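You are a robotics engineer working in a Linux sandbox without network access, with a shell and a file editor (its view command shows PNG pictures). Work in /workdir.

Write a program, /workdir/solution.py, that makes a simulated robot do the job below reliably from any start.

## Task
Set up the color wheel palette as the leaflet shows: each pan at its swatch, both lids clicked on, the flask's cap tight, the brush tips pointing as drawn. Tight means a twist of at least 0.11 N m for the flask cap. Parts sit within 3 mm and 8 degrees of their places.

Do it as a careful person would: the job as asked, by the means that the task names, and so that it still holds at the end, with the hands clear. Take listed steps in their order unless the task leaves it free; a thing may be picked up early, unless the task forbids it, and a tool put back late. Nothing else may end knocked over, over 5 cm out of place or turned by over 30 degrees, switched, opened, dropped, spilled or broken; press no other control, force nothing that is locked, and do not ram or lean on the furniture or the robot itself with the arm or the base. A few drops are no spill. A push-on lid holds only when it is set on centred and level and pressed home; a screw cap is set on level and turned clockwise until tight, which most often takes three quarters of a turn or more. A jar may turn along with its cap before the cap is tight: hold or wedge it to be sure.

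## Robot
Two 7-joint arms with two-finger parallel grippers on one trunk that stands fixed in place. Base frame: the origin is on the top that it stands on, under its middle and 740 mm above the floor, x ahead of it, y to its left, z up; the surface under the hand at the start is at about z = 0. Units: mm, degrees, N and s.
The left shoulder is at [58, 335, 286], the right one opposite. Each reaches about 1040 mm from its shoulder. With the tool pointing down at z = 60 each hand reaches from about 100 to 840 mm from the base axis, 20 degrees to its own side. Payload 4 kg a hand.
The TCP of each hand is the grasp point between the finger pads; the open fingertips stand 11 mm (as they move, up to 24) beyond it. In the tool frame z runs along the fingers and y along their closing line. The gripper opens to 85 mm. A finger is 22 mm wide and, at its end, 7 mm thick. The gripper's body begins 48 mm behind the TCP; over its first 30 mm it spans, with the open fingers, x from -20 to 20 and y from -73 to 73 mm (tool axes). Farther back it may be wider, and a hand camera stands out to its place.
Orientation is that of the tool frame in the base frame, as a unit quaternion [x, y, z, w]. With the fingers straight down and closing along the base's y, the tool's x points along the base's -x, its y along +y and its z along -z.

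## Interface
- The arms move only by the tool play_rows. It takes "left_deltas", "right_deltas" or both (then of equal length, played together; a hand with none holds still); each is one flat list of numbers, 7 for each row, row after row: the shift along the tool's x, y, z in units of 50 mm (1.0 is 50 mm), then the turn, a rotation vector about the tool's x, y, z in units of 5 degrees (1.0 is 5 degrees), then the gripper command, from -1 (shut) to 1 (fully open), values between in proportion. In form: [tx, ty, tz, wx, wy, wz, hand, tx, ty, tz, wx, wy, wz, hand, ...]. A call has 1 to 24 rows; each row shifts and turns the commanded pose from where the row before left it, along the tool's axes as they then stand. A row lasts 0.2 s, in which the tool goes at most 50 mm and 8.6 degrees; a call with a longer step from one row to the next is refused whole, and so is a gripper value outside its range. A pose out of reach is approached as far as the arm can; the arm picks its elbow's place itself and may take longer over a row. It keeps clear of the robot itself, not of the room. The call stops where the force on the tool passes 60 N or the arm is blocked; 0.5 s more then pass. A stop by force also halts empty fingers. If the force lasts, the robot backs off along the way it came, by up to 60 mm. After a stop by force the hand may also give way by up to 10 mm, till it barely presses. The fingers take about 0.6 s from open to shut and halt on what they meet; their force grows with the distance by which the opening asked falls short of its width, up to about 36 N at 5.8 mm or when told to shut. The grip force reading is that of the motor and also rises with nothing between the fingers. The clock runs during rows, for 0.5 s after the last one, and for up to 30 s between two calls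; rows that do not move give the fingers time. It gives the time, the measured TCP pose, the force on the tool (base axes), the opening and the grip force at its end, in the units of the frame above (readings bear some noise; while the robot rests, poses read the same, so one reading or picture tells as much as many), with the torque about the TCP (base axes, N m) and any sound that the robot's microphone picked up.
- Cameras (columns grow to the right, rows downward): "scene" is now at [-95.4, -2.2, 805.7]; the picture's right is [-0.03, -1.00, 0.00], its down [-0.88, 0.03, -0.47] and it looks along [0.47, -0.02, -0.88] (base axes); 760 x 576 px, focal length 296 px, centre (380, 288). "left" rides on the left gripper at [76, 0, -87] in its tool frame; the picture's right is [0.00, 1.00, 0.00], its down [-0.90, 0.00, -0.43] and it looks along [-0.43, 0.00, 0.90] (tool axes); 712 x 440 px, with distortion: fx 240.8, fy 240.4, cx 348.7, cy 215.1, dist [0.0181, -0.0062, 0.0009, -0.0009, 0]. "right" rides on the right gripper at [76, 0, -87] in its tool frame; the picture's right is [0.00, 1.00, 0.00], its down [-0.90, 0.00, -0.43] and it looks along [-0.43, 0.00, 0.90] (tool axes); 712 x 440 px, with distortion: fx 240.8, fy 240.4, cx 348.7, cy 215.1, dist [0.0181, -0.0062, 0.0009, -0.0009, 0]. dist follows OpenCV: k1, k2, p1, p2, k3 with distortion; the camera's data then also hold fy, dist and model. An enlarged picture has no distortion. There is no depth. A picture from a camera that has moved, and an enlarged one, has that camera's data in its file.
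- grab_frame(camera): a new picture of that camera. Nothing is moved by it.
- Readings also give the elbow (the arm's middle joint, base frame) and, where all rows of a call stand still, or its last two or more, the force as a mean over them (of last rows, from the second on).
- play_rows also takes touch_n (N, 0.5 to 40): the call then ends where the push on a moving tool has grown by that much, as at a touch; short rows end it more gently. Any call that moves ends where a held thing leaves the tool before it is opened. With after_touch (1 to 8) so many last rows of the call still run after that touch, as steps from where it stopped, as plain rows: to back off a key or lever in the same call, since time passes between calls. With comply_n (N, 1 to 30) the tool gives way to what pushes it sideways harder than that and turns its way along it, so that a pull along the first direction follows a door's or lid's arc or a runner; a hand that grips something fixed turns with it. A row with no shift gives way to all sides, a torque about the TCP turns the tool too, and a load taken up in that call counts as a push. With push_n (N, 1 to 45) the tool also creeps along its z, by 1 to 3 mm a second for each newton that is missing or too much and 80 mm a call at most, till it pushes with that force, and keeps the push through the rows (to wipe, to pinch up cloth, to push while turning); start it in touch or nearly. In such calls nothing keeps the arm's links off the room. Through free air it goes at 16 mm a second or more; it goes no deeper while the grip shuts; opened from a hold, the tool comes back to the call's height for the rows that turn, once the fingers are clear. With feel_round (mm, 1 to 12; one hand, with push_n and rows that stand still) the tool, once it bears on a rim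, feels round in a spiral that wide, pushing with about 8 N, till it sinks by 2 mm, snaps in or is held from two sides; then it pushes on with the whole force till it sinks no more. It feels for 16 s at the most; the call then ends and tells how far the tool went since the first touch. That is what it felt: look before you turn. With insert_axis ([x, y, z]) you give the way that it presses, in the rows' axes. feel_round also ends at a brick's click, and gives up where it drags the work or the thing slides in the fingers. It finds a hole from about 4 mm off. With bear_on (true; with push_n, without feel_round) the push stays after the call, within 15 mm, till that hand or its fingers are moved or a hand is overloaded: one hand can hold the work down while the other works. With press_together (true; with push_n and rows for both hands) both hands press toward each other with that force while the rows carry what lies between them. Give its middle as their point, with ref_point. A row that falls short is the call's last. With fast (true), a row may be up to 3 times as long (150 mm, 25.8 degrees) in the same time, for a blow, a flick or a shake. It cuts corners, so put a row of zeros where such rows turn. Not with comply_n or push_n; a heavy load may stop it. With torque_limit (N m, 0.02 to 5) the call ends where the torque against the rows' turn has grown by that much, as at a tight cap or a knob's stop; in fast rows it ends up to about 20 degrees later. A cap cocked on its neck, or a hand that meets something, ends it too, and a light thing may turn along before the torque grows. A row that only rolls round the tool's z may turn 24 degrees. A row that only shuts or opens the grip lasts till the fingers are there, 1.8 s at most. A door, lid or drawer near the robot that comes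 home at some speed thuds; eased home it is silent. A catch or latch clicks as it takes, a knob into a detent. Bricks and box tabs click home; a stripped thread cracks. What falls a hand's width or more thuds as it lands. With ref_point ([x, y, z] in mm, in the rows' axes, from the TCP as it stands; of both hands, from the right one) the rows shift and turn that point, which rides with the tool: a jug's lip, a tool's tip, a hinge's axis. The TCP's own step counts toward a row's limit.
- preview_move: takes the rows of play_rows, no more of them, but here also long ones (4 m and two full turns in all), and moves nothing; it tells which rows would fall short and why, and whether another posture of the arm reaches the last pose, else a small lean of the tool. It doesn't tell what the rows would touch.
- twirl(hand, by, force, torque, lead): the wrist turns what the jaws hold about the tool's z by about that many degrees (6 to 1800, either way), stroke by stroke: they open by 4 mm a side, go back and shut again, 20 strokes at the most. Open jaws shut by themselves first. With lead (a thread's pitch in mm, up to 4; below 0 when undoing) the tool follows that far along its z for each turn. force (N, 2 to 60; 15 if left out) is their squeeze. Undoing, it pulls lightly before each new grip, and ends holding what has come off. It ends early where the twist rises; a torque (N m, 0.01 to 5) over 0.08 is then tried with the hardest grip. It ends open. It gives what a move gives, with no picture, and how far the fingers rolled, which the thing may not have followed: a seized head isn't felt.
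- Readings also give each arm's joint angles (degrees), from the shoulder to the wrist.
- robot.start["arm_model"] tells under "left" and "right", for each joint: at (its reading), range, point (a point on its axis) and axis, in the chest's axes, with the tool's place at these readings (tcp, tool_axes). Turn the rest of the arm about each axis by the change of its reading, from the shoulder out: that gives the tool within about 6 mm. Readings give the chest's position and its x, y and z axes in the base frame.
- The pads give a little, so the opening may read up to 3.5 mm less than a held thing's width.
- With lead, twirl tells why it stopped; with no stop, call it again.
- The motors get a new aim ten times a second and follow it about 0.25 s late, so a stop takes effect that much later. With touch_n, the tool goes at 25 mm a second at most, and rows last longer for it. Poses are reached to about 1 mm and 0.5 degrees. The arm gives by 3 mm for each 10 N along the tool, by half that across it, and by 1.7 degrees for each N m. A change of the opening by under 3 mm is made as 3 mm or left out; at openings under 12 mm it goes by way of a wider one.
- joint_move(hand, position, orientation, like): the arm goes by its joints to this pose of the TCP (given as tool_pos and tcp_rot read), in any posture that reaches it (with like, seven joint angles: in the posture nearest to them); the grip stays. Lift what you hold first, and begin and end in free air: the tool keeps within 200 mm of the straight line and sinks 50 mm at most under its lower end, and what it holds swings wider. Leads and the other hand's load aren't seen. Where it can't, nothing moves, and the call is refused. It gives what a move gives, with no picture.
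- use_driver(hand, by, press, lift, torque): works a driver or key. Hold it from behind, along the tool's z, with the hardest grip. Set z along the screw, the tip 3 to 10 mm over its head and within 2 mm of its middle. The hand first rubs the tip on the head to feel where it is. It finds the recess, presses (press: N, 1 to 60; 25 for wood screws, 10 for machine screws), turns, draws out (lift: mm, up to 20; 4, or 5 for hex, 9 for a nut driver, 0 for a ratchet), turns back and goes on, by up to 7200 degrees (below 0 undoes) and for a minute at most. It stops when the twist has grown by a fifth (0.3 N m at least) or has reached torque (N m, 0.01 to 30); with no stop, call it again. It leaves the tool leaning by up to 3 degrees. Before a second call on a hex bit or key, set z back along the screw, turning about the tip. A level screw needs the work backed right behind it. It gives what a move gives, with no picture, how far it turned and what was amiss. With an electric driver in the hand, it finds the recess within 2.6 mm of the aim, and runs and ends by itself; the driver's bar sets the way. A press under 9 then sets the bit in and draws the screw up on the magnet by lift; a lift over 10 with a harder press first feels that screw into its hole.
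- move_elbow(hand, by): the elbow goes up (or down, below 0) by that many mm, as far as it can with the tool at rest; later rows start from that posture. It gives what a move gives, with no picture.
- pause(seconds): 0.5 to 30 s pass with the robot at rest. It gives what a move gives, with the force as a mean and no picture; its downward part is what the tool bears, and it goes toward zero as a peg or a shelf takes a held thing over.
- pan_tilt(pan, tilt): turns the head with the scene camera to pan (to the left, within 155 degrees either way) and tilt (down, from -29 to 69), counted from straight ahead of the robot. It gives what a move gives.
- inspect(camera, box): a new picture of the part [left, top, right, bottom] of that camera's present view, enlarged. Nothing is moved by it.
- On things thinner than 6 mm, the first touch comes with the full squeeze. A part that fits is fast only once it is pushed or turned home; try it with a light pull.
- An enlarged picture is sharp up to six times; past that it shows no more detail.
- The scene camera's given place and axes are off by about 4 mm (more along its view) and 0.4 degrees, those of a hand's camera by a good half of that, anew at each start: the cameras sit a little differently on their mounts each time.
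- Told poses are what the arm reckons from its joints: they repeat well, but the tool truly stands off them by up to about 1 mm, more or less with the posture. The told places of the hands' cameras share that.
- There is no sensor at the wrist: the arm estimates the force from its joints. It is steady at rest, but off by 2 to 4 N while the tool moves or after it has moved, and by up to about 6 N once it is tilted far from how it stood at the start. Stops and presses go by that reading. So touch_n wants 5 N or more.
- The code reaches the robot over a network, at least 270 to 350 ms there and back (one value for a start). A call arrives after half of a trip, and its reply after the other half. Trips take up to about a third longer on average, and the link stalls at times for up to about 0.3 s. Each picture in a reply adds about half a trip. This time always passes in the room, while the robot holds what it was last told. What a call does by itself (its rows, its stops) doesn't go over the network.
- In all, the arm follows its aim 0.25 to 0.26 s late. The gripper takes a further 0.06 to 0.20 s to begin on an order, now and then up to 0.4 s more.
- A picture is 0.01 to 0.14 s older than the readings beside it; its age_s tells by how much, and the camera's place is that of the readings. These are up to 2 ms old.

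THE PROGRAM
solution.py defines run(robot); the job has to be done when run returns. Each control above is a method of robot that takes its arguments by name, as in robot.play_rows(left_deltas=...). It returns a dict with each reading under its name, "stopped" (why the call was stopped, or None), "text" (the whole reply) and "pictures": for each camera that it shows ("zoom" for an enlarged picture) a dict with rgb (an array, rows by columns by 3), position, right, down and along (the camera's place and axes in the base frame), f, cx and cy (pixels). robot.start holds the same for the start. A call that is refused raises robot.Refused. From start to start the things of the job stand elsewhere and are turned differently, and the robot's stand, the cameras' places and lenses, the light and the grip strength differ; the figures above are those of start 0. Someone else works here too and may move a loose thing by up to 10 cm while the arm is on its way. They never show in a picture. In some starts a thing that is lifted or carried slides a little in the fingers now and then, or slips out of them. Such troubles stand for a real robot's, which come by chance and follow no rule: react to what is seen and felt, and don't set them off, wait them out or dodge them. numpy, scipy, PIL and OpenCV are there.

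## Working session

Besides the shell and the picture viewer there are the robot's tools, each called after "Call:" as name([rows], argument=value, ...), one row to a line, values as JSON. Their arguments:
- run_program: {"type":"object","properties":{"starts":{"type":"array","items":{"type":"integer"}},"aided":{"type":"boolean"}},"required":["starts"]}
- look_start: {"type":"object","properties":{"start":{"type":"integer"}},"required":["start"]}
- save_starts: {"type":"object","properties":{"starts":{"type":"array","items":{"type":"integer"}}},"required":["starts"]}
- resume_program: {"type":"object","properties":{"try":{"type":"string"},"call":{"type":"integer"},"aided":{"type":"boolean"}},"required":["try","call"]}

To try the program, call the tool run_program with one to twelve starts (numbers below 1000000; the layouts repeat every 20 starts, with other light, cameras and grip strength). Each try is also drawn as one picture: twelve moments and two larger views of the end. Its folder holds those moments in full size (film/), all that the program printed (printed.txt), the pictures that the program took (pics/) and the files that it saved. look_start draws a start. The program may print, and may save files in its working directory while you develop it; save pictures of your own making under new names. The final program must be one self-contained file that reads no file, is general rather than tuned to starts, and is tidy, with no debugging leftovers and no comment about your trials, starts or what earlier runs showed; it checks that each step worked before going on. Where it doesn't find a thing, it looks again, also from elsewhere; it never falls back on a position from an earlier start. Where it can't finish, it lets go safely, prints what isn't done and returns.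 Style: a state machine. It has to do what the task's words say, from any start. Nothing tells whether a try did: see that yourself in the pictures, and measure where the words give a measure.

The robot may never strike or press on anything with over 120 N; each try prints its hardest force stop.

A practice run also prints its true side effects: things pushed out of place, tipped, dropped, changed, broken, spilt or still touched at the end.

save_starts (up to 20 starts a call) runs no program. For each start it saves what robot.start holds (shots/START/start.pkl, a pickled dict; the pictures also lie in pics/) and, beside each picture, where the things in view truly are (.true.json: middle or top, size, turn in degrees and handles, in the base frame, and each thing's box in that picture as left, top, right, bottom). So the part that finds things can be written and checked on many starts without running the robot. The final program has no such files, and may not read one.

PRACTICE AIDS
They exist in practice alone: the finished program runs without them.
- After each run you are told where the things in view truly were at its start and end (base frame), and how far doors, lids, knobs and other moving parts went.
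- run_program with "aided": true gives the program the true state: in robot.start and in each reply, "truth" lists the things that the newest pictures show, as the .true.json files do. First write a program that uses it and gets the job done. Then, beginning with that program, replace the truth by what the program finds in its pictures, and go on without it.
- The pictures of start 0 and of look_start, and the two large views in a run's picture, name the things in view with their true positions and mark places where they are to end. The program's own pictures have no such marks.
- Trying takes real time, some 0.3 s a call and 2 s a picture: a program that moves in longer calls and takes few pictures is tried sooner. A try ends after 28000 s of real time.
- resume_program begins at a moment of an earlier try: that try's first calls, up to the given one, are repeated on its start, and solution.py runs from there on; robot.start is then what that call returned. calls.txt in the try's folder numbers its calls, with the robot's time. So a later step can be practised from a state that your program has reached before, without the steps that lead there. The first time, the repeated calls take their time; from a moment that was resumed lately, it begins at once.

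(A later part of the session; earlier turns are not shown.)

```bash
cd /workdir && sed -n 1480,1813p solution.py
```

```text
    def views(self, spot=None):
        """Views of the table, each from elsewhere, beginning around the spot."""
        distances = norm(GROUND - ([300, 0, 0] if spot is None else spot), axis=1)
        if spot is not None:
            yield from self.sweep(np.exp(-(distances / 100) ** 2), 3)
        yield self.overview()
        yield from self.sweep(np.exp(-distances / 500), 14)

    def sight_wheel(self, view, blinds=()):
        """Measures the wheel in a hand's view."""
        guess = pose([*self.wheel[:2, 3], WHEEL_TOP], yawed(yaw_of(self.wheel)))
        view, spread = view.behind([*self.placed(), *blinds]), (2, 2, 1.5, 0.3, 0.3, 1)
        wheel, agreement = fit(WHEEL, view, guess, spread)
        if agreement < 0.85:
            other, better = max((fit(WHEEL, view, shifted(guess, shift), spread) for shift in around(0, 2.5)),
                                key=lambda result: result[1])
            if better > agreement + 0.05:
                wheel, agreement = other, better
        if agreement < 0.4:
            self.uncalibrated = [self.arm]
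            raise Setback("the palette is not where it was")
        self.wheel = wheel

    def sight_held(self):
        """Measures the part in the fingers and the wheel under it, in one picture."""
        arm, kind = self.arm, self.step.kind
        top = around(apply(arm.tool @ self.held, UP * kind.patch[0]), max(kind.body.size[:2]) / 2 + 14)
        view = arm.look(np.vstack([top, around(self.seat_of(self.step)[:3, 3], 100 if kind is BRUSH else 45)]))
        frame, agreement = gripped(kind, view, arm.tool @ self.taken, arm.tool @ self.held, arm.tool, self.plan.width)
        if agreement < 0.55:
            raise Setback("it does not show in the fingers")
        self.held = inv(arm.tool) @ frame
        self.sight_wheel(view, [kind.body.at(frame)])

    def sits(self, step, view, leeway=1.0):
        """The step's part as the view has it, and whether it sits in its seat."""
        seat = shifted(self.seat_of(step), -UP * step.kind.drawn_on)
        thing = settle(step.kind, self.screened(view, step, step.under), seat, 2, 0.15 * leeway - 0.1)
        off = inv(seat) @ thing.frame
        turned = abs(wrapped(yaw_of(off), step.kind.period)) if step.kind.period else 0
        worst = max(norm(off[:2, 3]) / 2, abs(off[2, 3]) / 1.8, tilt_of(off) / 5, turned / 5)
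        return thing, thing.agreement > 0.35 and thing.unlike[step.tint] < 0.7 and worst < leeway

    # ---- poses of the tool

    def over_seat(self, height):
        """The tool's pose with the held part at the height over its seat."""
        return shifted(self.seat_of(self.step), UP * height) @ self.plan.twist @ inv(self.held)

    def height_of_held(self):
        return (self.arm.tool @ self.held - self.seat_of(self.step))[2, 3]

    def height_on_rim(self):
        """The held part's height over its seat when the fingertips stand on a rim as high as the seat is deep."""
        tips = grid((-11, 11), [0], [tip_reach(self.plan.width)])
        return self.step.kind.sunk - apply(inv(self.held), tips)[:, 2].min()

    def upright(self, height, opening):
        """The tool pointing straight down, with its fingertips at the height over the seat."""
        yaw = yaw_of(self.arm.aim @ pose(rotation=tool_down(0).T))
        return pose(self.seat_of(self.step)[:3, 3] + UP * (height + tip_reach(opening)), tool_down(yaw))

    # ---- the states

    def survey(self):
        for view in self.views():
            self.wheel = find_wheel(view)
            if self.wheel is not None:
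                self.take_stock(view)
                return State.CALIBRATE
        raise Setback("it was not found")

    def calibrate(self):
        """Finds how a hand's camera truly sits, from three views of the wheel."""
        arm, views, wheels = self.uncalibrated[0], [], []
        for yaws in ((70, 50, 30), (0, -15, 15), (-70, -50, -30)):
            views.append(self.gaze(arm, self.wheel[:3, 3], 120, 165 + 5 * self.setbacks, arm.sign * np.array(yaws)))
            wheels.append(find_wheel(views[-1]))
            if wheels[-1] is None:
                raise Setback("a hand's camera does not find it")
        mount, self.wheel, miss = lens_mount(views, wheels)
        if miss > 2:
            raise Setback("a hand's views of it disagree")
        arm.camera.mount = mount
        self.uncalibrated.remove(arm)
        return State.CALIBRATE if self.uncalibrated else State.CHOOSE

    def choose(self):
        """Takes up the first step that is still open."""
        step = next((step for step in self.steps if step.placed is None and step.setbacks < MOST_SETBACKS
                     and (step.under is None or step.under.placed is not None)), None)
        if step is not self.step:
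            self.step, self.spot, self.face, self.shunned, self.looked_from = step, None, np.zeros(3), [], []
        if step is None:
            return State.INSPECT
        self.thing = self.part_for(step)
        return State.SEARCH if self.thing is None else State.APPROACH

    def search(self):
        """Looks for the part; a tipped one counts from the second view on."""
        for count, view in enumerate(self.views(self.spot)):
            self.take_stock(view)
            if any(count or thing.kind in KINDS for thing in self.parts_for(self.step)):
                return State.CHOOSE
        raise Setback("it was not found")

    def approach(self):
        """Goes over the part, looks at it from there, and plans anew."""
        self.head_for_part()
        self.take_stock(self.arm.look(around(self.spot, 115 if self.step.kind is BRUSH else 90)))
        self.plan, self.thing = None, self.part_for(self.step)
        if self.thing is None:
            return State.SEARCH
        if norm(self.thing.middle - self.spot) > 130:
            raise Setback("it is not where it was seen")
        self.head_for_part()
        return State.DRAG if self.errand is State.DRAG else State.GRASP

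    def drag(self):
        """Draws a part that the fingers cannot get at into the open, with their tips on it."""
        arm, plan, thing = self.arm, self.plan, self.thing
        press = thing.frame @ plan.grasp
        arm.opening = 0
        arm.line(lookouts(press), backed(press, 8), step=30)
        if not arm.line(arm.true_to(backed(press, -thing.kind.body.size[2])), step=2, touch_n=TOUCH):
            raise Setback("the fingers did not meet it")
        arm.line(shifted(arm.aim, (plan.seat - thing.frame)[:3, 3]), step=3, push_n=DRAG_PUSH)
        self.things.remove(thing)
        return self.leave_aside("it is drawn into the open")

    def grasp(self):
        """Looks at the part from close by, feels for the ground beside it, and takes it."""
        arm, plan, thing, kind = self.arm, self.plan, self.thing, self.thing.kind
        pick, over = thing.frame @ plan.grasp, kind.body.size[2] - kind.hold + 14
        arm.opening = plan.opening
        arm.line(lookouts(pick), backed(pick, over), step=30)
        view = self.screened(arm.look(around(thing.middle, 70 if kind is BRUSH else 32)), self.step.under)
        near = rested(settle(kind, view, thing.frame, 3), view, self.wheel)
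        if near.agreement < 0.5 or near.oddness > 0.7:
            self.things.remove(thing)
            raise Setback("it is not where it was seen")
        frame = aligned(near, thing.frame)
        stayed = norm(near.middle - thing.middle) < 8 and angle_between(frame, thing.frame) < 10
        thing.pool(near)
        thing.frame, thing.grain = frame, near.grain
        if not stayed or thing not in self.parts_for(self.step):
            raise Setback("it has another colour" if stayed else "it lies otherwise than it seemed")
        self.things.remove(thing)
        pick, growth = frame @ plan.grasp, tip_reach(plan.width) - tip_reach(plan.opening)
        arm.line(arm.true_to(backed(pick, over - 10)))
        arm.line(arm.true_to(backed(pick, -growth - 3)), step=4, touch_n=TOUCH)
        higher = max(arm.tool[2, 3] + growth + 0.8 - pick[2, 3], 0)
        if higher > 4.5:
            raise Setback("the fingers met something")
        arm.line(arm.true_to(backed(pick, higher)))
        arm.take(plan.width)
        self.taken = self.held = centred(inv(arm.tool) @ frame, inv(plan.grasp))
        return State.CARRY

    def carry(self):
        arm, plan = self.arm, self.plan
        over = shifted(plan.seat, UP * (plan.height - plan.seat[2, 3])) @ plan.twist @ inv(self.held)
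        arm.lift(plan.height - self.thing.frame[2, 3], step=12)
        arm.line(shifted(arm.aim, detour(self.thing.middle)), over, spin=plan.spin)
        return self.errand

    def lay(self):
        """Sets the part down on a free spot, where it can be taken in a better way."""
        self.face = (self.plan.seat @ self.plan.twist @ inv(self.thing.frame))[:3, :3] @ self.face
        self.set_down()
        return self.leave_aside("it is laid aside" if self.thing.kind in KINDS else "it is turned over or laid aside")

    def leave_aside(self, report):
        """Takes the hand off a part that is to be found and taken anew."""
        self.spot, self.held, self.plan = self.plan.seat[:3, 3], None, None
        self.count(self.errand, report)
        self.arm.rise()
        return State.SEARCH

    def seat(self):
        """Lines the part up over its seat and lowers it in by feel."""
        arm, kind, misses = self.arm, self.step.kind, 0
        for _ in range(10):
            self.sight_held()
            goal, lowest = self.over_seat(kind.sunk + 3), max(self.height_on_rim(), 1) if kind is PAN else 1
            if lowest > kind.sunk + 1.2 or clearance(self.over_seat(lowest), self.plan.width, self.solids()) < 0:
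                raise Setback("it has slid too far in the fingers")
            off = ((arm.tool - goal) @ self.held)[:3, 3]
            if norm(off[:2]) > 1.0 or abs(off[2]) > 2 or angle_between(arm.tool, goal) > 2:
                arm.line(arm.true_to(shifted(goal, UP * 4)))
                arm.line(arm.true_to(goal), step=2)
                continue
            highest = max(kind.sunk - (2.3 if misses < 2 else 1.1), lowest + 0.8)
            arm.line(*(arm.true_to(self.over_seat(height)) for height in (kind.sunk + 1, -6)), step=1.5, touch_n=TOUCH)
            if self.height_of_held() > highest:
                arm.lift(-6, step=1.2, touch_n=TOUCH + 2)
            if -3.5 < self.height_of_held() <= highest:
                return State.SCREW if kind is CAP else State.RELEASE
            misses += 1
            arm.lift(kind.sunk + 3 - (arm.aim @ self.held - self.seat_of(self.step))[2, 3])
            if misses == 4:
                break
        raise Setback("it does not go into its seat")

    def release(self):
        self.spot, self.held = self.seat_of(self.step)[:3, 3], None
        self.arm.grip(self.plan.width + 7)
        return State.PRESS if self.step.kind is LID else State.VERIFY

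    def press(self):
        """Presses the lid home with the shut fingers."""
        arm, top = self.arm, LID.body.size[2]
        arm.lift(top + 12)
        arm.grip(0)
        arm.line(self.upright(top + 5, 0))
        arm.line(arm.true_to(self.upright(top - 28, 0)), step=1.5, touch_n=LID_PUSH)
        arm.line(self.upright(top + 3, 0), step=8)
        arm.grip(LID.body.size[0] + 14)
        return State.VERIFY

    def screw(self):
        """Turns the cap till it is tight."""
        arm, width, turned = self.arm, CAP.body.size[0], 0
        self.spot, self.held = self.seat_of(self.step)[:3, 3], None
        upright = self.upright(CAP.hold, width)
        if angle_between(arm.tool, upright) > 1.5:
            arm.grip(width + 10)
            arm.line(arm.true_to(upright), step=3)
        start = arm.tool[2, 3]
        for _ in range(3):
            turned += arm.twirl(by=720, torque=CAP_TORQUE, lead=CAP_PITCH)
            if arm.reply["stopped"] or arm.tool[2, 3] > start - CAP_PITCH / 3:
                break
        if "torque asked for" in str(arm.reply["stopped"]) and turned > LEAST_TURN:
            arm.grip(width + 14)
            return State.VERIFY
        self.count(State.SCREW, "it does not get tight on its thread")
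        return State.UNSCREW if self.step.setbacks < MOST_SETBACKS else State.RECOVER

    def unscrew(self):
        """Takes a cocked cap off again."""
        arm = self.arm
        arm.twirl(by=-1440, lead=-CAP_PITCH)
        arm.take(CAP.body.size[0])
        self.taken = self.held = inv(self.upright(CAP.hold, arm.holds)) @ self.seat_of(self.step) @ self.plan.twist
        arm.line(self.over_seat(CAP.sunk + 10), step=4)
        return State.SEAT

    def verify(self):
        """Lifts the hand off the part and sees whether it sits in its seat."""
        arm, step, seat = self.arm, self.step, self.seat_of(self.step)
        for height in (14, 80):
            arm.lift(seat[2, 3] + step.kind.body.size[2] + height - arm.tip[2])
            view = arm.look(around(self.spot, 100 if step.kind is BRUSH else 50))
            self.sight_wheel(view, [step.kind.body.at(seat)])
            thing, sits = self.sits(step, view, 2 if step.under else 1)
            if sits:
                break
        if not sits or step.kind is LID and "snap" not in arm.heard:
            if thing.merit > 0.5:
                self.things.append(thing)
            raise Setback("it did not click" if sits else "it does not sit in its seat")
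        seat = inv(self.wheel) @ self.seat_of(step)
        step.placed = shifted(seat, (inv(self.wheel) @ thing.frame - seat)[:3, 3] * (1, 1, 0))
        self.plan = None
        return State.CHOOSE

    def recover(self):
        """Sets down what the hand holds, draws it up, and looks anew."""
        arm = self.arm
        if self.plan is not None:
            self.shunned.append((self.plan.arm, self.thing.frame @ self.plan.grasp))
        if arm.holds:
            self.put_back()
        elif self.held is not None:
            self.spot, self.face = arm.tip * (1, 1, 0) + UP * WHEEL_TOP, np.zeros(3)
        self.held = self.plan = None
        if arm.opening == 0:
            arm.grip(arm.read("width") + 7)
        arm.rise()
        if self.uncalibrated:
            return State.SURVEY
        return State.SEARCH if self.step and self.step.setbacks < MOST_SETBACKS else State.CHOOSE

    def put_back(self):
        """Sets the held part down where it was taken; if that has failed once, where it is."""
        arm, plan = self.arm, self.plan
        self.plan, self.spot = None, arm.tip * (1, 1, 0) + UP * WHEEL_TOP
        if plan is not None:
            self.spot, back = self.thing.middle, self.thing.frame @ plan.grasp
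            high = shifted(back, UP * (plan.height - self.thing.frame[2, 3]))
            arm.lift(max(high[2, 3] - arm.aim[2, 3], 0), step=12)
            arm.line(shifted(high, detour(self.thing.middle)), spin=-plan.spin / 2)
            arm.line(high)
        self.set_down()

    def set_down(self):
        arm = self.arm
        arm.lift(-max(arm.tip[2], 0), step=3, touch_n=TOUCH)
        arm.grip(arm.holds + 7)

    def inspect(self):
        """Looks the palette over; what is not seen in its seat from any of three sides is taken up again."""
        covered = [step.under for step in self.steps if step.placed is not None]
        doubted = [step for step in self.steps if step.placed is not None and step not in covered]
        for yaws in ((0, -20, 20), (60, 80, 40), (-60, -80, -40)):
            if doubted:
                view = self.gaze(self.arm, apply(self.wheel, [0, -30, 0]), 165, 190, yaws, (2, 2))
                self.sight_wheel(view)
                doubted = [step for step in doubted if not self.sits(step, view, 2)[1]]
        for step in doubted:
            print(f"{step.name}, inspect: it is no longer in its seat")
            step.placed = None
        for step in self.steps:
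            step.setbacks = 0
        self.inspections += 1
        done = all(step.placed is not None for step in self.steps)
        return State.END if done or self.inspections >= MOST_INSPECTIONS else State.CHOOSE

    def finish(self):
        """Lets go safely, clears the hands away, and tells what is not done."""
        for arm in sorted(self.arms, key=lambda arm: arm is not self.arm):
            try:
                if arm.holds:
                    self.put_back()
                arm.park(self.solids())
            except (Setback, self.robot.Refused) as trouble:
                print(f"{arm.side} hand, clearing away: {trouble}")
        undone = [step.name for step in self.steps if step.placed is None]
        print(f"Not done: {', '.join(undone)}." if undone else "The palette is set up.")


def run(robot):
    Job(robot).run()
```

Call:
run_program(starts=[130,131,132,133,134,135,136,137,138,139,140,141], aided=false)

```text
start 130: the program ran to its end; ended at 1039 s after 517 calls; force stops 0; side effects: none; picture: runs/027_start130/film.png
truly, at the start (base frame, mm): lemon whole pan middle [252.0, 197.0, 12.0], turned 4.0 degrees; ochre whole pan middle [190.0, 197.0, 12.0], turned 3.0 degrees; orange whole pan middle [376.0, 197.0, 12.0], turned -3.0 degrees; scarlet whole pan middle [376.0, 145.0, 12.0], turned -6.0 degrees; rose whole pan middle [327.0, 123.0, 12.0], turned 10.0 degrees; violet whole pan middle [243.0, 329.0, 6.0], turned -64.0 degrees; ultramarine whole pan middle [314.0, 197.0, 12.0], turned 0.0 degrees; turquoise whole pan middle [190.0, 145.0, 12.0], turned 5.0 degrees; sap green whole pan middle [252.0, 145.0, 12.0], turned 0.0 degrees; umber whole pan middle [168.0, 286.0, 10.0], turned 119.0 degrees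; gray whole pan middle [376.0, 249.0, 12.0], turned 1.0 degrees; black whole pan middle [314.0, 249.0, 12.0], turned 2.0 degrees; dipper cup middle [208.0, -282.0, 18.0], turned -21.0 degrees; square water flask middle [348.0, -254.0, 33.0], turned -174.0 degrees; red travel brush middle [395.0, -303.0, 23.0], turned -157.0 degrees; green travel brush middle [435.0, -306.0, 23.0], turned -95.0 degrees
truly, at the end (base frame, mm): lemon whole pan middle [378.0, -26.0, 29.0], turned 1.0 degrees; ochre whole pan middle [366.0, -71.0, 29.0], turned -30.0 degrees; orange whole pan middle [335.0, -103.0, 29.0], turned -60.0 degrees; scarlet whole pan middle [289.0, -115.0, 29.0], turned 90.0 degrees; rose whole pan middle [246.0, -104.0, 29.0], turned 60.0 degrees; violet whole pan middle [213.0, -71.0, 29.0], turned -151.0 degrees; ultramarine whole pan middle [202.0, -27.0, 29.0], turned 0.0 degrees; turquoise whole pan middle [213.0, 17.0, 29.0], turned -30.0 degrees; sap green whole pan middle [246.0, 50.0, 29.0], turned -60.0 degrees; umber whole pan middle [290.0, 61.0, 29.0], turned 90.0 degrees; gray whole pan middle [334.0, 50.0, 29.0], turned 60.0 degrees; black whole pan middle [367.0, 17.0, 29.0], turned 30.0 degrees; dipper cup middle [290.0, 20.0, 35.0], turned 13.0 degrees; dipper cup middle [290.0, -73.0, 35.0], turned 102.0 degrees; square water flask middle [290.0, -27.0, 50.0], turned -179.0 degrees; red travel brush middle [278.0, -168.0, 35.0], turned 63.0 degrees
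scarlet pan, grasp: it is not where it was seen
The palette is set up.

start 131: the program ran to its end; ended at 1211 s after 648 calls; force stops 0; side effects: none; picture: runs/027_start131/film.png
truly, at the start (base frame, mm): lemon whole pan middle [302.0, 347.0, 12.0], turned 4.0 degrees; ochre whole pan middle [240.0, 347.0, 12.0], turned 3.0 degrees; orange whole pan middle [450.0, 336.0, 12.0], turned -141.0 degrees; scarlet whole pan middle [418.0, 287.0, 12.0], turned 108.0 degrees; rose whole pan middle [364.0, 295.0, 12.0], turned 0.0 degrees; violet whole pan middle [315.0, 424.0, 12.0], turned 17.0 degrees; ultramarine whole pan middle [364.0, 347.0, 12.0], turned 0.0 degrees; turquoise whole pan middle [240.0, 295.0, 12.0], turned 5.0 degrees; sap green whole pan middle [302.0, 295.0, 12.0], turned 0.0 degrees; umber whole pan middle [255.0, 440.0, 9.0], turned 133.0 degrees; gray whole pan middle [426.0, 399.0, 12.0], turned 1.0 degrees; black whole pan middle [364.0, 399.0, 12.0], turned 2.0 degrees; dipper cup middle [298.0, -289.0, 12.0], turned -85.0 degrees; dipper cup middle [158.0, -223.0, 12.0], turned 118.0 degrees; square water flask middle [398.0, -120.0, 33.0], turned 168.0 degrees; red travel brush middle [445.0, -153.0, 23.0], turned -159.0 degrees
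truly, at the end (base frame, mm): lemon whole pan middle [428.0, 123.0, 29.0], turned 0.0 degrees; ochre whole pan middle [416.0, 79.0, 29.0], turned -30.0 degrees; orange whole pan middle [384.0, 47.0, 29.0], turned -60.0 degrees; scarlet whole pan middle [340.0, 36.0, 29.0], turned 90.0 degrees; rose whole pan middle [296.0, 46.0, 29.0], turned 60.0 degrees; violet whole pan middle [264.0, 79.0, 29.0], turned 30.0 degrees; ultramarine whole pan middle [252.0, 123.0, 29.0], turned 1.0 degrees; turquoise whole pan middle [264.0, 167.0, 29.0], turned -30.0 degrees; sap green whole pan middle [296.0, 199.0, 29.0], turned -59.0 degrees; umber whole pan middle [340.0, 211.0, 29.0], turned 89.0 degrees; gray whole pan middle [385.0, 200.0, 29.0], turned 60.0 degrees; black whole pan middle [417.0, 167.0, 29.0], turned 30.0 degrees; dipper cup middle [339.0, 77.0, 35.0], turned -69.0 degrees; dipper cup middle [340.0, 169.0, 35.0], turned 113.0 degrees; square water flask middle [340.0, 123.0, 50.0], turned -180.0 degrees; red travel brush middle [329.0, -18.0, 35.0], turned 41.0 degrees
palette, calibrate: a hand's views of it disagree
palette, calibrate: a hand's views of it disagree
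palette, calibrate: a hand's views of it disagree
palette, calibrate: a hand's views of it disagree
palette, calibrate: a hand's views of it disagree
scarlet pan, seat: it does not show in the fingers
orange pan, seat: it does not show in the fingers
orange pan, seat: it does not show in the fingers
orange pan, seat: the palette is not where it was
orange pan, recover: it slipped out of the fingers
orange pan, grasp: it is not where it was seen
The palette is set up.

start 132: the program ran to its end; ended at 893 s after 468 calls; force stops 0; side effects: none; picture: runs/027_start132/film.png
truly, at the start (base frame, mm): lemon whole pan middle [302.0, 247.0, 12.0], turned 4.0 degrees; ochre whole pan middle [240.0, 247.0, 12.0], turned 3.0 degrees; orange whole pan middle [426.0, 247.0, 12.0], turned -3.0 degrees; scarlet whole pan middle [426.0, 195.0, 12.0], turned -6.0 degrees; rose whole pan middle [364.0, 180.0, 12.0], turned 0.0 degrees; violet whole pan middle [293.0, 310.0, 12.0], turned 137.0 degrees; ultramarine whole pan middle [346.0, 257.0, 12.0], turned 90.0 degrees; turquoise whole pan middle [240.0, 195.0, 12.0], turned 5.0 degrees; sap green whole pan middle [302.0, 195.0, 12.0], turned 0.0 degrees; umber whole pan middle [240.0, 299.0, 12.0], turned 4.0 degrees; gray whole pan middle [426.0, 299.0, 12.0], turned 1.0 degrees; black whole pan middle [364.0, 299.0, 12.0], turned 2.0 degrees; dipper cup middle [156.0, -219.0, 12.0], turned 145.0 degrees; dipper cup middle [168.0, -360.0, 12.0], turned -64.0 degrees; square water flask middle [383.0, -220.0, 33.0], turned -87.0 degrees; red travel brush middle [445.0, -253.0, 23.0], turned -163.0 degrees
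truly, at the end (base frame, mm): lemon whole pan middle [428.0, 23.0, 29.0], turned 0.0 degrees; ochre whole pan middle [417.0, -20.0, 29.0], turned -31.0 degrees; orange whole pan middle [384.0, -54.0, 29.0], turned -60.0 degrees; scarlet whole pan middle [341.0, -65.0, 29.0], turned 90.0 degrees; rose whole pan middle [296.0, -54.0, 29.0], turned 60.0 degrees; violet whole pan middle [263.0, -21.0, 29.0], turned -150.0 degrees; ultramarine whole pan middle [253.0, 23.0, 29.0], turned -1.0 degrees; turquoise whole pan middle [263.0, 67.0, 29.0], turned -30.0 degrees; sap green whole pan middle [296.0, 99.0, 29.0], turned -61.0 degrees; umber whole pan middle [340.0, 111.0, 29.0], turned -89.0 degrees; gray whole pan middle [384.0, 100.0, 29.0], turned 61.0 degrees; black whole pan middle [417.0, 67.0, 29.0], turned 30.0 degrees; dipper cup middle [340.0, 69.0, 35.0], turned 133.0 degrees; dipper cup middle [341.0, -23.0, 35.0], turned -64.0 degrees; square water flask middle [340.0, 23.0, 50.0], turned -90.0 degrees; red travel brush middle [329.0, -118.0, 35.0], turned 14.0 degrees
right cup, grasp: it is not where it was seen
The palette is set up.

start 133: the program ran to its end; ended at 859 s after 461 calls; force stops 0; side effects: none; picture: runs/027_start133/film.png
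truly, at the start (base frame, mm): lemon whole pan middle [302.0, 297.0, 12.0], turned 4.0 degrees; ochre whole pan middle [224.0, 295.0, 12.0], turned 103.0 degrees; orange whole pan middle [426.0, 297.0, 12.0], turned -3.0 degrees; scarlet whole pan middle [426.0, 245.0, 12.0], turned -6.0 degrees; rose whole pan middle [364.0, 245.0, 12.0], turned 0.0 degrees; violet whole pan middle [197.0, 428.0, 6.0], turned -118.0 degrees; ultramarine whole pan middle [364.0, 297.0, 12.0], turned 0.0 degrees; turquoise whole pan middle [240.0, 245.0, 12.0], turned 5.0 degrees; sap green whole pan middle [302.0, 245.0, 12.0], turned 0.0 degrees; umber whole pan middle [240.0, 349.0, 12.0], turned 4.0 degrees; gray whole pan middle [426.0, 349.0, 12.0], turned 1.0 degrees; black whole pan middle [370.0, 357.0, 12.0], turned 138.0 degrees; dipper cup middle [140.0, -164.0, 12.0], turned -91.0 degrees; dipper cup middle [246.0, -297.0, 18.0], turned 6.0 degrees; square water flask middle [383.0, -170.0, 33.0], turned -87.0 degrees; red travel brush middle [445.0, -203.0, 23.0], turned -158.0 degrees
truly, at the end (base frame, mm): lemon whole pan middle [428.0, 74.0, 29.0], turned 0.0 degrees; ochre whole pan middle [417.0, 29.0, 29.0], turned 151.0 degrees; orange whole pan middle [385.0, -4.0, 29.0], turned -60.0 degrees; scarlet whole pan middle [340.0, -15.0, 29.0], turned 90.0 degrees; rose whole pan middle [295.0, -3.0, 29.0], turned 60.0 degrees; violet whole pan middle [264.0, 29.0, 29.0], turned -150.0 degrees; ultramarine whole pan middle [252.0, 73.0, 29.0], turned 0.0 degrees; turquoise whole pan middle [263.0, 117.0, 29.0], turned -30.0 degrees; sap green whole pan middle [296.0, 149.0, 29.0], turned -60.0 degrees; umber whole pan middle [340.0, 162.0, 29.0], turned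 90.0 degrees; gray whole pan middle [385.0, 150.0, 29.0], turned 60.0 degrees; black whole pan middle [416.0, 117.0, 29.0], turned -150.0 degrees; dipper cup middle [340.0, 119.0, 35.0], turned -78.0 degrees; dipper cup middle [339.0, 27.0, 35.0], turned 18.0 degrees; square water flask middle [340.0, 73.0, 50.0], turned -89.0 degrees; red travel brush middle [329.0, -68.0, 35.0], turned -90.0 degrees
ochre pan, grasp: it is not where it was seen
The palette is set up.

start 134: the program ran to its end; ended at 938 s after 496 calls; force stops 0; side effects: none; picture: runs/027_start134/film.png
truly, at the start (base frame, mm): lemon whole pan middle [302.0, 347.0, 12.0], turned 4.0 degrees; ochre whole pan middle [240.0, 347.0, 12.0], turned 3.0 degrees; orange whole pan middle [451.0, 344.0, 12.0], turned 113.0 degrees; scarlet whole pan middle [426.0, 295.0, 12.0], turned -6.0 degrees; rose whole pan middle [364.0, 295.0, 12.0], turned 0.0 degrees; violet whole pan middle [286.0, 438.0, 10.0], turned -117.0 degrees; ultramarine whole pan middle [364.0, 347.0, 12.0], turned 0.0 degrees; turquoise whole pan middle [240.0, 295.0, 12.0], turned 5.0 degrees; sap green whole pan middle [314.0, 299.0, 12.0], turned -148.0 degrees; umber whole pan middle [220.0, 390.0, 12.0], turned 16.0 degrees; gray whole pan middle [458.0, 405.0, 12.0], turned 96.0 degrees; black whole pan middle [364.0, 399.0, 12.0], turned 2.0 degrees; dipper cup middle [167.0, -156.0, 12.0], turned -38.0 degrees; dipper cup middle [141.0, -265.0, 12.0], turned 13.0 degrees; square water flask middle [375.0, -108.0, 33.0], turned -64.0 degrees; red travel brush middle [445.0, -153.0, 23.0], turned -161.0 degrees
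truly, at the end (base frame, mm): lemon whole pan middle [428.0, 122.0, 29.0], turned 0.0 degrees; ochre whole pan middle [416.0, 79.0, 29.0], turned -30.0 degrees; orange whole pan middle [385.0, 47.0, 29.0], turned 120.0 degrees; scarlet whole pan middle [340.0, 35.0, 29.0], turned 90.0 degrees; rose whole pan middle [296.0, 47.0, 29.0], turned 60.0 degrees; violet whole pan middle [264.0, 79.0, 29.0], turned 30.0 degrees; ultramarine whole pan middle [253.0, 123.0, 29.0], turned 0.0 degrees; turquoise whole pan middle [263.0, 167.0, 29.0], turned -30.0 degrees; sap green whole pan middle [296.0, 199.0, 29.0], turned -60.0 degrees; umber whole pan middle [341.0, 211.0, 29.0], turned 89.0 degrees; gray whole pan middle [384.0, 199.0, 29.0], turned 60.0 degrees; black whole pan middle [417.0, 167.0, 29.0], turned 30.0 degrees; dipper cup middle [340.0, 170.0, 35.0], turned -49.0 degrees; dipper cup middle [339.0, 77.0, 35.0], turned -3.0 degrees; square water flask middle [340.0, 123.0, 50.0], turned -90.0 degrees; red travel brush middle [329.0, -18.0, 35.0], turned 65.0 degrees
orange pan, carry: it slipped out of the fingers
flask's cap, seat: it has slid too far in the fingers
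The palette is set up.

start 135: the program ran to its end; ended at 894 s after 475 calls; force stops 0; side effects: none; picture: runs/027_start135/film.png
truly, at the start (base frame, mm): lemon whole pan middle [302.0, 347.0, 12.0], turned 4.0 degrees; ochre whole pan middle [240.0, 347.0, 12.0], turned 3.0 degrees; orange whole pan middle [426.0, 347.0, 12.0], turned -3.0 degrees; scarlet whole pan middle [449.0, 293.0, 12.0], turned -117.0 degrees; rose whole pan middle [364.0, 295.0, 12.0], turned 0.0 degrees; violet whole pan middle [302.0, 399.0, 12.0], turned -6.0 degrees; ultramarine whole pan middle [364.0, 347.0, 12.0], turned 0.0 degrees; turquoise whole pan middle [235.0, 306.0, 12.0], turned 35.0 degrees; sap green whole pan middle [302.0, 295.0, 12.0], turned 0.0 degrees; umber whole pan middle [240.0, 399.0, 12.0], turned 4.0 degrees; gray whole pan middle [426.0, 399.0, 12.0], turned 1.0 degrees; black whole pan middle [364.0, 399.0, 12.0], turned 2.0 degrees; dipper cup middle [278.0, -292.0, 12.0], turned 63.0 degrees; dipper cup middle [108.0, -200.0, 12.0], turned 87.0 degrees; square water flask middle [397.0, -117.0, 33.0], turned -22.0 degrees; red travel brush middle [445.0, -153.0, 23.0], turned -163.0 degrees
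truly, at the end (base frame, mm): lemon whole pan middle [427.0, 123.0, 29.0], turned 0.0 degrees; ochre whole pan middle [416.0, 79.0, 29.0], turned -30.0 degrees; orange whole pan middle [384.0, 47.0, 29.0], turned -60.0 degrees; scarlet whole pan middle [340.0, 35.0, 29.0], turned -90.0 degrees; rose whole pan middle [296.0, 47.0, 29.0], turned 60.0 degrees; violet whole pan middle [263.0, 79.0, 29.0], turned 30.0 degrees; ultramarine whole pan middle [252.0, 124.0, 29.0], turned -180.0 degrees; turquoise whole pan middle [264.0, 168.0, 29.0], turned -29.0 degrees; sap green whole pan middle [296.0, 199.0, 29.0], turned -61.0 degrees; umber whole pan middle [340.0, 210.0, 29.0], turned 90.0 degrees; gray whole pan middle [384.0, 200.0, 29.0], turned 60.0 degrees; black whole pan middle [416.0, 167.0, 29.0], turned 30.0 degrees; dipper cup middle [339.0, 77.0, 35.0], turned 64.0 degrees; dipper cup middle [340.0, 169.0, 35.0], turned 106.0 degrees; square water flask middle [340.0, 123.0, 50.0], turned -1.0 degrees; red travel brush middle [328.0, -18.0, 35.0], turned 52.0 degrees
ultramarine pan, grasp: it is not where it was seen
The palette is set up.

start 136: the program ran to its end; ended at 882 s after 469 calls; force stops 0; side effects: none; picture: runs/027_start136/film.png
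truly, at the start (base frame, mm): lemon whole pan middle [302.0, 247.0, 12.0], turned 4.0 degrees; ochre whole pan middle [240.0, 247.0, 12.0], turned 3.0 degrees; orange whole pan middle [426.0, 247.0, 12.0], turned -3.0 degrees; scarlet whole pan middle [426.0, 195.0, 12.0], turned -6.0 degrees; rose whole pan middle [364.0, 195.0, 12.0], turned 0.0 degrees; violet whole pan middle [302.0, 299.0, 12.0], turned -6.0 degrees; ultramarine whole pan middle [364.0, 247.0, 12.0], turned 0.0 degrees; turquoise whole pan middle [230.0, 195.0, 12.0], turned 94.0 degrees; sap green whole pan middle [302.0, 195.0, 12.0], turned 0.0 degrees; umber whole pan middle [211.0, 306.0, 12.0], turned 26.0 degrees; gray whole pan middle [426.0, 299.0, 12.0], turned 1.0 degrees; black whole pan middle [364.0, 299.0, 12.0], turned 2.0 degrees; dipper cup middle [167.0, -255.0, 12.0], turned -108.0 degrees; dipper cup middle [225.0, -333.0, 18.0], turned 9.0 degrees; square water flask middle [383.0, -220.0, 33.0], turned -87.0 degrees; red travel brush middle [445.0, -253.0, 23.0], turned -163.0 degrees
truly, at the end (base frame, mm): lemon whole pan middle [428.0, 23.0, 29.0], turned 0.0 degrees; ochre whole pan middle [416.0, -21.0, 29.0], turned -30.0 degrees; orange whole pan middle [385.0, -54.0, 29.0], turned -60.0 degrees; scarlet whole pan middle [340.0, -65.0, 29.0], turned 90.0 degrees; rose whole pan middle [296.0, -53.0, 29.0], turned 61.0 degrees; violet whole pan middle [263.0, -22.0, 29.0], turned 30.0 degrees; ultramarine whole pan middle [251.0, 23.0, 29.0], turned 0.0 degrees; turquoise whole pan middle [264.0, 67.0, 29.0], turned 150.0 degrees; sap green whole pan middle [296.0, 99.0, 29.0], turned -60.0 degrees; umber whole pan middle [339.0, 111.0, 29.0], turned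 90.0 degrees; gray whole pan middle [384.0, 100.0, 29.0], turned 60.0 degrees; black whole pan middle [417.0, 67.0, 29.0], turned 30.0 degrees; dipper cup middle [339.0, 69.0, 35.0], turned -135.0 degrees; dipper cup middle [340.0, -23.0, 35.0], turned 9.0 degrees; square water flask middle [340.0, 23.0, 50.0], turned -90.0 degrees; red travel brush middle [329.0, -118.0, 35.0], turned 51.0 degrees
ochre pan, grasp: it is not where it was seen
The palette is set up.

start 137: the program ran to its end; ended at 865 s after 473 calls; force stops 0; side effects: none; picture: runs/027_start137/film.png
truly, at the start (base frame, mm): lemon whole pan middle [302.0, 247.0, 12.0], turned 4.0 degrees; ochre whole pan middle [240.0, 247.0, 12.0], turned 3.0 degrees; orange whole pan middle [426.0, 247.0, 12.0], turned -3.0 degrees; scarlet whole pan middle [426.0, 195.0, 12.0], turned -6.0 degrees; rose whole pan middle [364.0, 195.0, 12.0], turned 0.0 degrees; violet whole pan middle [296.0, 337.0, 10.0], turned 142.0 degrees; ultramarine whole pan middle [364.0, 247.0, 12.0], turned 0.0 degrees; turquoise whole pan middle [240.0, 195.0, 12.0], turned 5.0 degrees; sap green whole pan middle [302.0, 195.0, 12.0], turned 0.0 degrees; umber whole pan middle [125.0, 241.0, 6.0], turned -85.0 degrees; gray whole pan middle [451.0, 290.0, 12.0], turned -80.0 degrees; black whole pan middle [364.0, 299.0, 12.0], turned 2.0 degrees; dipper cup middle [212.0, -222.0, 18.0], turned -179.0 degrees; dipper cup middle [236.0, -322.0, 18.0], turned -87.0 degrees; square water flask middle [383.0, -220.0, 33.0], turned -87.0 degrees; red travel brush middle [445.0, -253.0, 23.0], turned -157.0 degrees
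truly, at the end (base frame, mm): lemon whole pan middle [428.0, 23.0, 29.0], turned 0.0 degrees; ochre whole pan middle [416.0, -20.0, 29.0], turned -30.0 degrees; orange whole pan middle [385.0, -53.0, 29.0], turned -60.0 degrees; scarlet whole pan middle [339.0, -65.0, 29.0], turned 90.0 degrees; rose whole pan middle [297.0, -53.0, 29.0], turned 60.0 degrees; violet whole pan middle [264.0, -21.0, 29.0], turned 30.0 degrees; ultramarine whole pan middle [252.0, 23.0, 29.0], turned 0.0 degrees; turquoise whole pan middle [264.0, 67.0, 29.0], turned -30.0 degrees; sap green whole pan middle [297.0, 99.0, 29.0], turned -60.0 degrees; umber whole pan middle [340.0, 110.0, 29.0], turned -90.0 degrees; gray whole pan middle [385.0, 100.0, 29.0], turned -120.0 degrees; black whole pan middle [417.0, 67.0, 29.0], turned 30.0 degrees; dipper cup middle [340.0, 69.0, 35.0], turned 168.0 degrees; dipper cup middle [339.0, -23.0, 35.0], turned -86.0 degrees; square water flask middle [340.0, 23.0, 50.0], turned -90.0 degrees; red travel brush middle [329.0, -118.0, 35.0], turned 51.0 degrees
lemon pan, grasp: the fingers did not close on it
The palette is set up.

start 138: the program ran to its end; ended at 847 s after 448 calls; force stops 0; side effects: none; picture: runs/027_start138/film.png
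truly, at the start (base frame, mm): lemon whole pan middle [282.0, 372.0, 12.0], turned -99.0 degrees; ochre whole pan middle [216.0, 337.0, 12.0], turned 13.0 degrees; orange whole pan middle [426.0, 347.0, 12.0], turned -3.0 degrees; scarlet whole pan middle [451.0, 297.0, 12.0], turned 126.0 degrees; rose whole pan middle [364.0, 295.0, 12.0], turned 0.0 degrees; violet whole pan middle [316.0, 525.0, 6.0], turned 135.0 degrees; ultramarine whole pan middle [364.0, 347.0, 12.0], turned 0.0 degrees; turquoise whole pan middle [240.0, 295.0, 12.0], turned 5.0 degrees; sap green whole pan middle [302.0, 295.0, 12.0], turned 0.0 degrees; umber whole pan middle [227.0, 389.0, 12.0], turned -32.0 degrees; gray whole pan middle [426.0, 399.0, 12.0], turned 1.0 degrees; black whole pan middle [364.0, 399.0, 12.0], turned 2.0 degrees; dipper cup middle [240.0, -120.0, 18.0], turned -90.0 degrees; dipper cup middle [157.0, -182.0, 12.0], turned 179.0 degrees; square water flask middle [383.0, -120.0, 33.0], turned -87.0 degrees; red travel brush middle [445.0, -153.0, 23.0], turned -160.0 degrees
truly, at the end (base frame, mm): lemon whole pan middle [429.0, 123.0, 29.0], turned -180.0 degrees; ochre whole pan middle [416.0, 79.0, 29.0], turned -30.0 degrees; orange whole pan middle [384.0, 47.0, 29.0], turned -60.0 degrees; scarlet whole pan middle [340.0, 35.0, 29.0], turned 89.0 degrees; rose whole pan middle [296.0, 47.0, 29.0], turned 60.0 degrees; violet whole pan middle [264.0, 80.0, 29.0], turned -149.0 degrees; ultramarine whole pan middle [252.0, 124.0, 29.0], turned 0.0 degrees; turquoise whole pan middle [265.0, 167.0, 29.0], turned -30.0 degrees; sap green whole pan middle [296.0, 199.0, 29.0], turned -60.0 degrees; umber whole pan middle [339.0, 212.0, 29.0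], turned 90.0 degrees; gray whole pan middle [384.0, 200.0, 29.0], turned 60.0 degrees; black whole pan middle [417.0, 167.0, 29.0], turned 30.0 degrees; dipper cup middle [340.0, 170.0, 35.0], turned -76.0 degrees; dipper cup middle [339.0, 77.0, 35.0], turned 179.0 degrees; square water flask middle [340.0, 123.0, 50.0], turned -88.0 degrees; red travel brush middle [328.0, -18.0, 35.0], turned 53.0 degrees
The palette is set up.

start 139: the program ran to its end; ended at 884 s after 461 calls; force stops 0; side effects: none; picture: runs/027_start139/film.png
truly, at the start (base frame, mm): lemon whole pan middle [302.0, 347.0, 12.0], turned 4.0 degrees; ochre whole pan middle [254.0, 338.0, 12.0], turned 95.0 degrees; orange whole pan middle [426.0, 358.0, 12.0], turned -149.0 degrees; scarlet whole pan middle [426.0, 295.0, 12.0], turned -6.0 degrees; rose whole pan middle [364.0, 295.0, 12.0], turned 0.0 degrees; violet whole pan middle [321.0, 415.0, 12.0], turned 87.0 degrees; ultramarine whole pan middle [364.0, 347.0, 12.0], turned 0.0 degrees; turquoise whole pan middle [218.0, 317.0, 12.0], turned -93.0 degrees; sap green whole pan middle [302.0, 295.0, 12.0], turned 0.0 degrees; umber whole pan middle [252.0, 422.0, 12.0], turned 87.0 degrees; gray whole pan middle [426.0, 399.0, 12.0], turned 1.0 degrees; black whole pan middle [364.0, 399.0, 12.0], turned 2.0 degrees; dipper cup middle [125.0, -131.0, 12.0], turned 97.0 degrees; dipper cup middle [208.0, -259.0, 16.0], turned -153.0 degrees; square water flask middle [383.0, -120.0, 33.0], turned -87.0 degrees; red travel brush middle [445.0, -153.0, 23.0], turned -163.0 degrees
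truly, at the end (base frame, mm): lemon whole pan middle [427.0, 123.0, 29.0], turned 0.0 degrees; ochre whole pan middle [416.0, 78.0, 29.0], turned 150.0 degrees; orange whole pan middle [385.0, 47.0, 29.0], turned -60.0 degrees; scarlet whole pan middle [340.0, 35.0, 29.0], turned 90.0 degrees; rose whole pan middle [295.0, 47.0, 29.0], turned 60.0 degrees; violet whole pan middle [264.0, 79.0, 29.0], turned 30.0 degrees; ultramarine whole pan middle [253.0, 123.0, 29.0], turned 0.0 degrees; turquoise whole pan middle [264.0, 167.0, 29.0], turned -30.0 degrees; sap green whole pan middle [296.0, 200.0, 29.0], turned -60.0 degrees; umber whole pan middle [340.0, 211.0, 29.0], turned 90.0 degrees; gray whole pan middle [385.0, 200.0, 29.0], turned 60.0 degrees; black whole pan middle [416.0, 167.0, 29.0], turned 30.0 degrees; dipper cup middle [341.0, 169.0, 35.0], turned 103.0 degrees; dipper cup middle [340.0, 77.0, 35.0], turned -137.0 degrees; square water flask middle [340.0, 123.0, 50.0], turned -90.0 degrees; red travel brush middle [329.0, -17.0, 35.0], turned 46.0 degrees
The palette is set up.

start 140: the program ran to its end; ended at 978 s after 499 calls; force stops 0; side effects: none; picture: runs/027_start140/film.png
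truly, at the start (base frame, mm): lemon whole pan middle [296.0, 283.0, 12.0], turned 175.0 degrees; ochre whole pan middle [240.0, 247.0, 12.0], turned 3.0 degrees; orange whole pan middle [420.0, 257.0, 12.0], turned 91.0 degrees; scarlet whole pan middle [426.0, 195.0, 12.0], turned -6.0 degrees; rose whole pan middle [349.0, 190.0, 12.0], turned -116.0 degrees; violet whole pan middle [204.0, 371.0, 6.0], turned -98.0 degrees; ultramarine whole pan middle [364.0, 247.0, 12.0], turned 0.0 degrees; turquoise whole pan middle [240.0, 195.0, 12.0], turned 5.0 degrees; sap green whole pan middle [302.0, 195.0, 12.0], turned 0.0 degrees; umber whole pan middle [240.0, 299.0, 12.0], turned 4.0 degrees; gray whole pan middle [412.0, 301.0, 12.0], turned -159.0 degrees; black whole pan middle [351.0, 305.0, 12.0], turned -153.0 degrees; dipper cup middle [240.0, -220.0, 18.0], turned -90.0 degrees; dipper cup middle [155.0, -306.0, 12.0], turned 20.0 degrees; square water flask middle [383.0, -220.0, 33.0], turned -87.0 degrees; red travel brush middle [445.0, -253.0, 23.0], turned -160.0 degrees
truly, at the end (base frame, mm): lemon whole pan middle [428.0, 23.0, 29.0], turned -180.0 degrees; ochre whole pan middle [417.0, -21.0, 29.0], turned -30.0 degrees; orange whole pan middle [385.0, -53.0, 29.0], turned 120.0 degrees; scarlet whole pan middle [341.0, -65.0, 29.0], turned 90.0 degrees; rose whole pan middle [295.0, -53.0, 29.0], turned -120.0 degrees; violet whole pan middle [263.0, -21.0, 29.0], turned -150.0 degrees; ultramarine whole pan middle [252.0, 23.0, 29.0], turned 0.0 degrees; turquoise whole pan middle [264.0, 67.0, 29.0], turned -30.0 degrees; sap green whole pan middle [297.0, 99.0, 29.0], turned -60.0 degrees; umber whole pan middle [340.0, 111.0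, 29.0], turned 90.0 degrees; gray whole pan middle [384.0, 99.0, 29.0], turned -121.0 degrees; black whole pan middle [416.0, 68.0, 29.0], turned -149.0 degrees; dipper cup middle [340.0, 69.0, 35.0], turned -50.0 degrees; dipper cup middle [340.0, -22.0, 35.0], turned 22.0 degrees; square water flask middle [340.0, 23.0, 50.0], turned -89.0 degrees; red travel brush middle [329.0, -118.0, 35.0], turned 57.0 degrees
flask's cap, seat: it has slid too far in the fingers
green brush, grasp: it has another colour
The palette is set up.

start 141: the program ran to its end; ended at 925 s after 476 calls; force stops 0; side effects: none; picture: runs/027_start141/film.png
truly, at the start (base frame, mm): lemon whole pan middle [252.0, 347.0, 12.0], turned 4.0 degrees; ochre whole pan middle [190.0, 347.0, 12.0], turned 3.0 degrees; orange whole pan middle [376.0, 347.0, 12.0], turned -3.0 degrees; scarlet whole pan middle [376.0, 295.0, 12.0], turned -6.0 degrees; rose whole pan middle [314.0, 295.0, 12.0], turned 0.0 degrees; violet whole pan middle [257.0, 439.0, 9.0], turned -26.0 degrees; ultramarine whole pan middle [314.0, 347.0, 12.0], turned 0.0 degrees; turquoise whole pan middle [190.0, 295.0, 12.0], turned 5.0 degrees; sap green whole pan middle [252.0, 295.0, 12.0], turned 0.0 degrees; umber whole pan middle [193.0, 433.0, 11.0], turned -54.0 degrees; gray whole pan middle [376.0, 399.0, 12.0], turned 1.0 degrees; black whole pan middle [314.0, 399.0, 12.0], turned 2.0 degrees; dipper cup middle [300.0, -292.0, 12.0], turned 69.0 degrees; dipper cup middle [59.0, -176.0, 12.0], turned -143.0 degrees; square water flask middle [333.0, -120.0, 33.0], turned -87.0 degrees; red travel brush middle [395.0, -153.0, 23.0], turned -160.0 degrees
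truly, at the end (base frame, mm): lemon whole pan middle [378.0, 124.0, 29.0], turned 0.0 degrees; ochre whole pan middle [366.0, 79.0, 29.0], turned -29.0 degrees; orange whole pan middle [334.0, 47.0, 29.0], turned -60.0 degrees; scarlet whole pan middle [290.0, 35.0, 29.0], turned 90.0 degrees; rose whole pan middle [245.0, 47.0, 29.0], turned 60.0 degrees; violet whole pan middle [214.0, 80.0, 29.0], turned -149.0 degrees; ultramarine whole pan middle [203.0, 124.0, 29.0], turned 0.0 degrees; turquoise whole pan middle [213.0, 167.0, 29.0], turned -30.0 degrees; sap green whole pan middle [246.0, 200.0, 29.0], turned -60.0 degrees; umber whole pan middle [290.0, 211.0, 29.0], turned 90.0 degrees; gray whole pan middle [334.0, 200.0, 29.0], turned 60.0 degrees; black whole pan middle [366.0, 168.0, 29.0], turned 30.0 degrees; dipper cup middle [290.0, 77.0, 35.0], turned 86.0 degrees; dipper cup middle [291.0, 170.0, 35.0], turned -141.0 degrees; square water flask middle [290.0, 123.0, 50.0], turned -90.0 degrees; red travel brush middle [279.0, -18.0, 35.0], turned 58.0 degrees
orange pan, grasp: it is not where it was seen
The palette is set up.
```

```bash
cd /workdir && ls runs/027_start131 runs/027_start131/film && ls runs/027_start131/pics | wc -l && ls runs/027_start131/pics | head -80 && sed -n 1,80p runs/027_start131/calls.txt | cut -c1-200
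```

```text
runs/027_start131:
calls.txt
film
film.png
pics
printed.txt
solution.py

runs/027_start131/film:
00_0s.png
01_51s.png
02_90s.png
03_143s.png
04_200s.png
05_279s.png
06_423s.png
07_589s.png
08_770s.png
09_901s.png
10_1085s.png
11_1211s.png
430
000_left.json
000_left.png
000_right.json
000_right.png
000_scene.json
000_scene.png
005_scene.json
005_scene.png
006_zoom.json
006_zoom.png
007_zoom.json
007_zoom.png
008_zoom.json
008_zoom.png
009_zoom.json
009_zoom.png
010_zoom.json
010_zoom.png
011_zoom.json
011_zoom.png
014_zoom.json
014_zoom.png
016_zoom.json
016_zoom.png
019_zoom.json
019_zoom.png
023_zoom.json
023_zoom.png
026_zoom.json
026_zoom.png
028_zoom.json
028_zoom.png
032_scene.json
032_scene.png
033_zoom.json
033_zoom.png
034_zoom.json
034_zoom.png
035_zoom.json
035_zoom.png
036_zoom.json
036_zoom.png
037_zoom.json
037_zoom.png
038_zoom.json
038_zoom.png
041_zoom.json
041_zoom.png
043_zoom.json
043_zoom.png
046_zoom.json
046_zoom.png
050_scene.json
050_scene.png
051_zoom.json
051_zoom.png
052_zoom.json
052_zoom.png
053_zoom.json
053_zoom.png
054_zoom.json
054_zoom.png
055_zoom.json
055_zoom.png
056_zoom.json
056_zoom.png
059_zoom.json
059_zoom.png
061_zoom.json
061_zoom.png
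064_zoom.json
064_zoom.png
068_scene.json
068_scene.png
069_zoom.json
069_zoom.png
070_zoom.json
070_zoom.png
071_zoom.json
071_zoom.png
1 2.6 s joint_move
2 9.4 s joint_move
3 10.8 s pan_tilt
4 11.1 s grab_frame
5 11.7 s inspect
6 12.2 s inspect
7 12.7 s inspect
8 13.2 s inspect
9 13.7 s inspect
10 14.2 s inspect
11 31.1 s joint_move
12 31.4 s inspect
13 34.0 s joint_move
14 34.3 s inspect
15 37.2 s joint_move
16 37.6 s inspect
17 44.4 s joint_move
18 48.5 s joint_move
19 48.8 s inspect
20 51.4 s joint_move
21 51.7 s inspect
22 54.9 s joint_move
23 55.2 s inspect
24 60.1 s joint_move
25 61.4 s pan_tilt
26 61.8 s grab_frame
27 62.3 s inspect
28 62.8 s inspect
29 63.3 s inspect
30 63.8 s inspect
31 64.3 s inspect
32 64.8 s inspect
33 77.5 s joint_move
34 77.8 s inspect
35 80.1 s joint_move
36 80.4 s inspect
37 83.8 s joint_move
38 84.1 s inspect
39 88.8 s joint_move
40 90.2 s pan_tilt
41 90.5 s grab_frame
42 91.0 s inspect
43 91.5 s inspect
44 92.0 s inspect
45 92.5 s inspect
46 93.0 s inspect
47 93.6 s inspect
48 104.4 s joint_move
49 104.8 s inspect
50 106.8 s joint_move
51 107.2 s inspect
52 110.7 s joint_move
53 111.0 s inspect
54 116.3 s joint_move
55 117.6 s pan_tilt
56 118.0 s grab_frame
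57 118.5 s inspect
58 119.0 s inspect
59 119.5 s inspect
60 120.0 s inspect
61 120.5 s inspect
62 121.0 s inspect
63 131.4 s joint_move
64 131.8 s inspect
65 133.8 s joint_move
66 134.2 s inspect
67 137.7 s joint_move
68 138.0 s inspect
69 142.7 s joint_move
70 144.0 s pan_tilt
71 144.3 s grab_frame
72 144.8 s inspect
73 145.3 s inspect
74 145.9 s inspect
75 146.4 s inspect
76 146.9 s inspect
77 147.4 s inspect
78 158.8 s joint_move
79 159.1 s inspect
80 161.4 s joint_move
```

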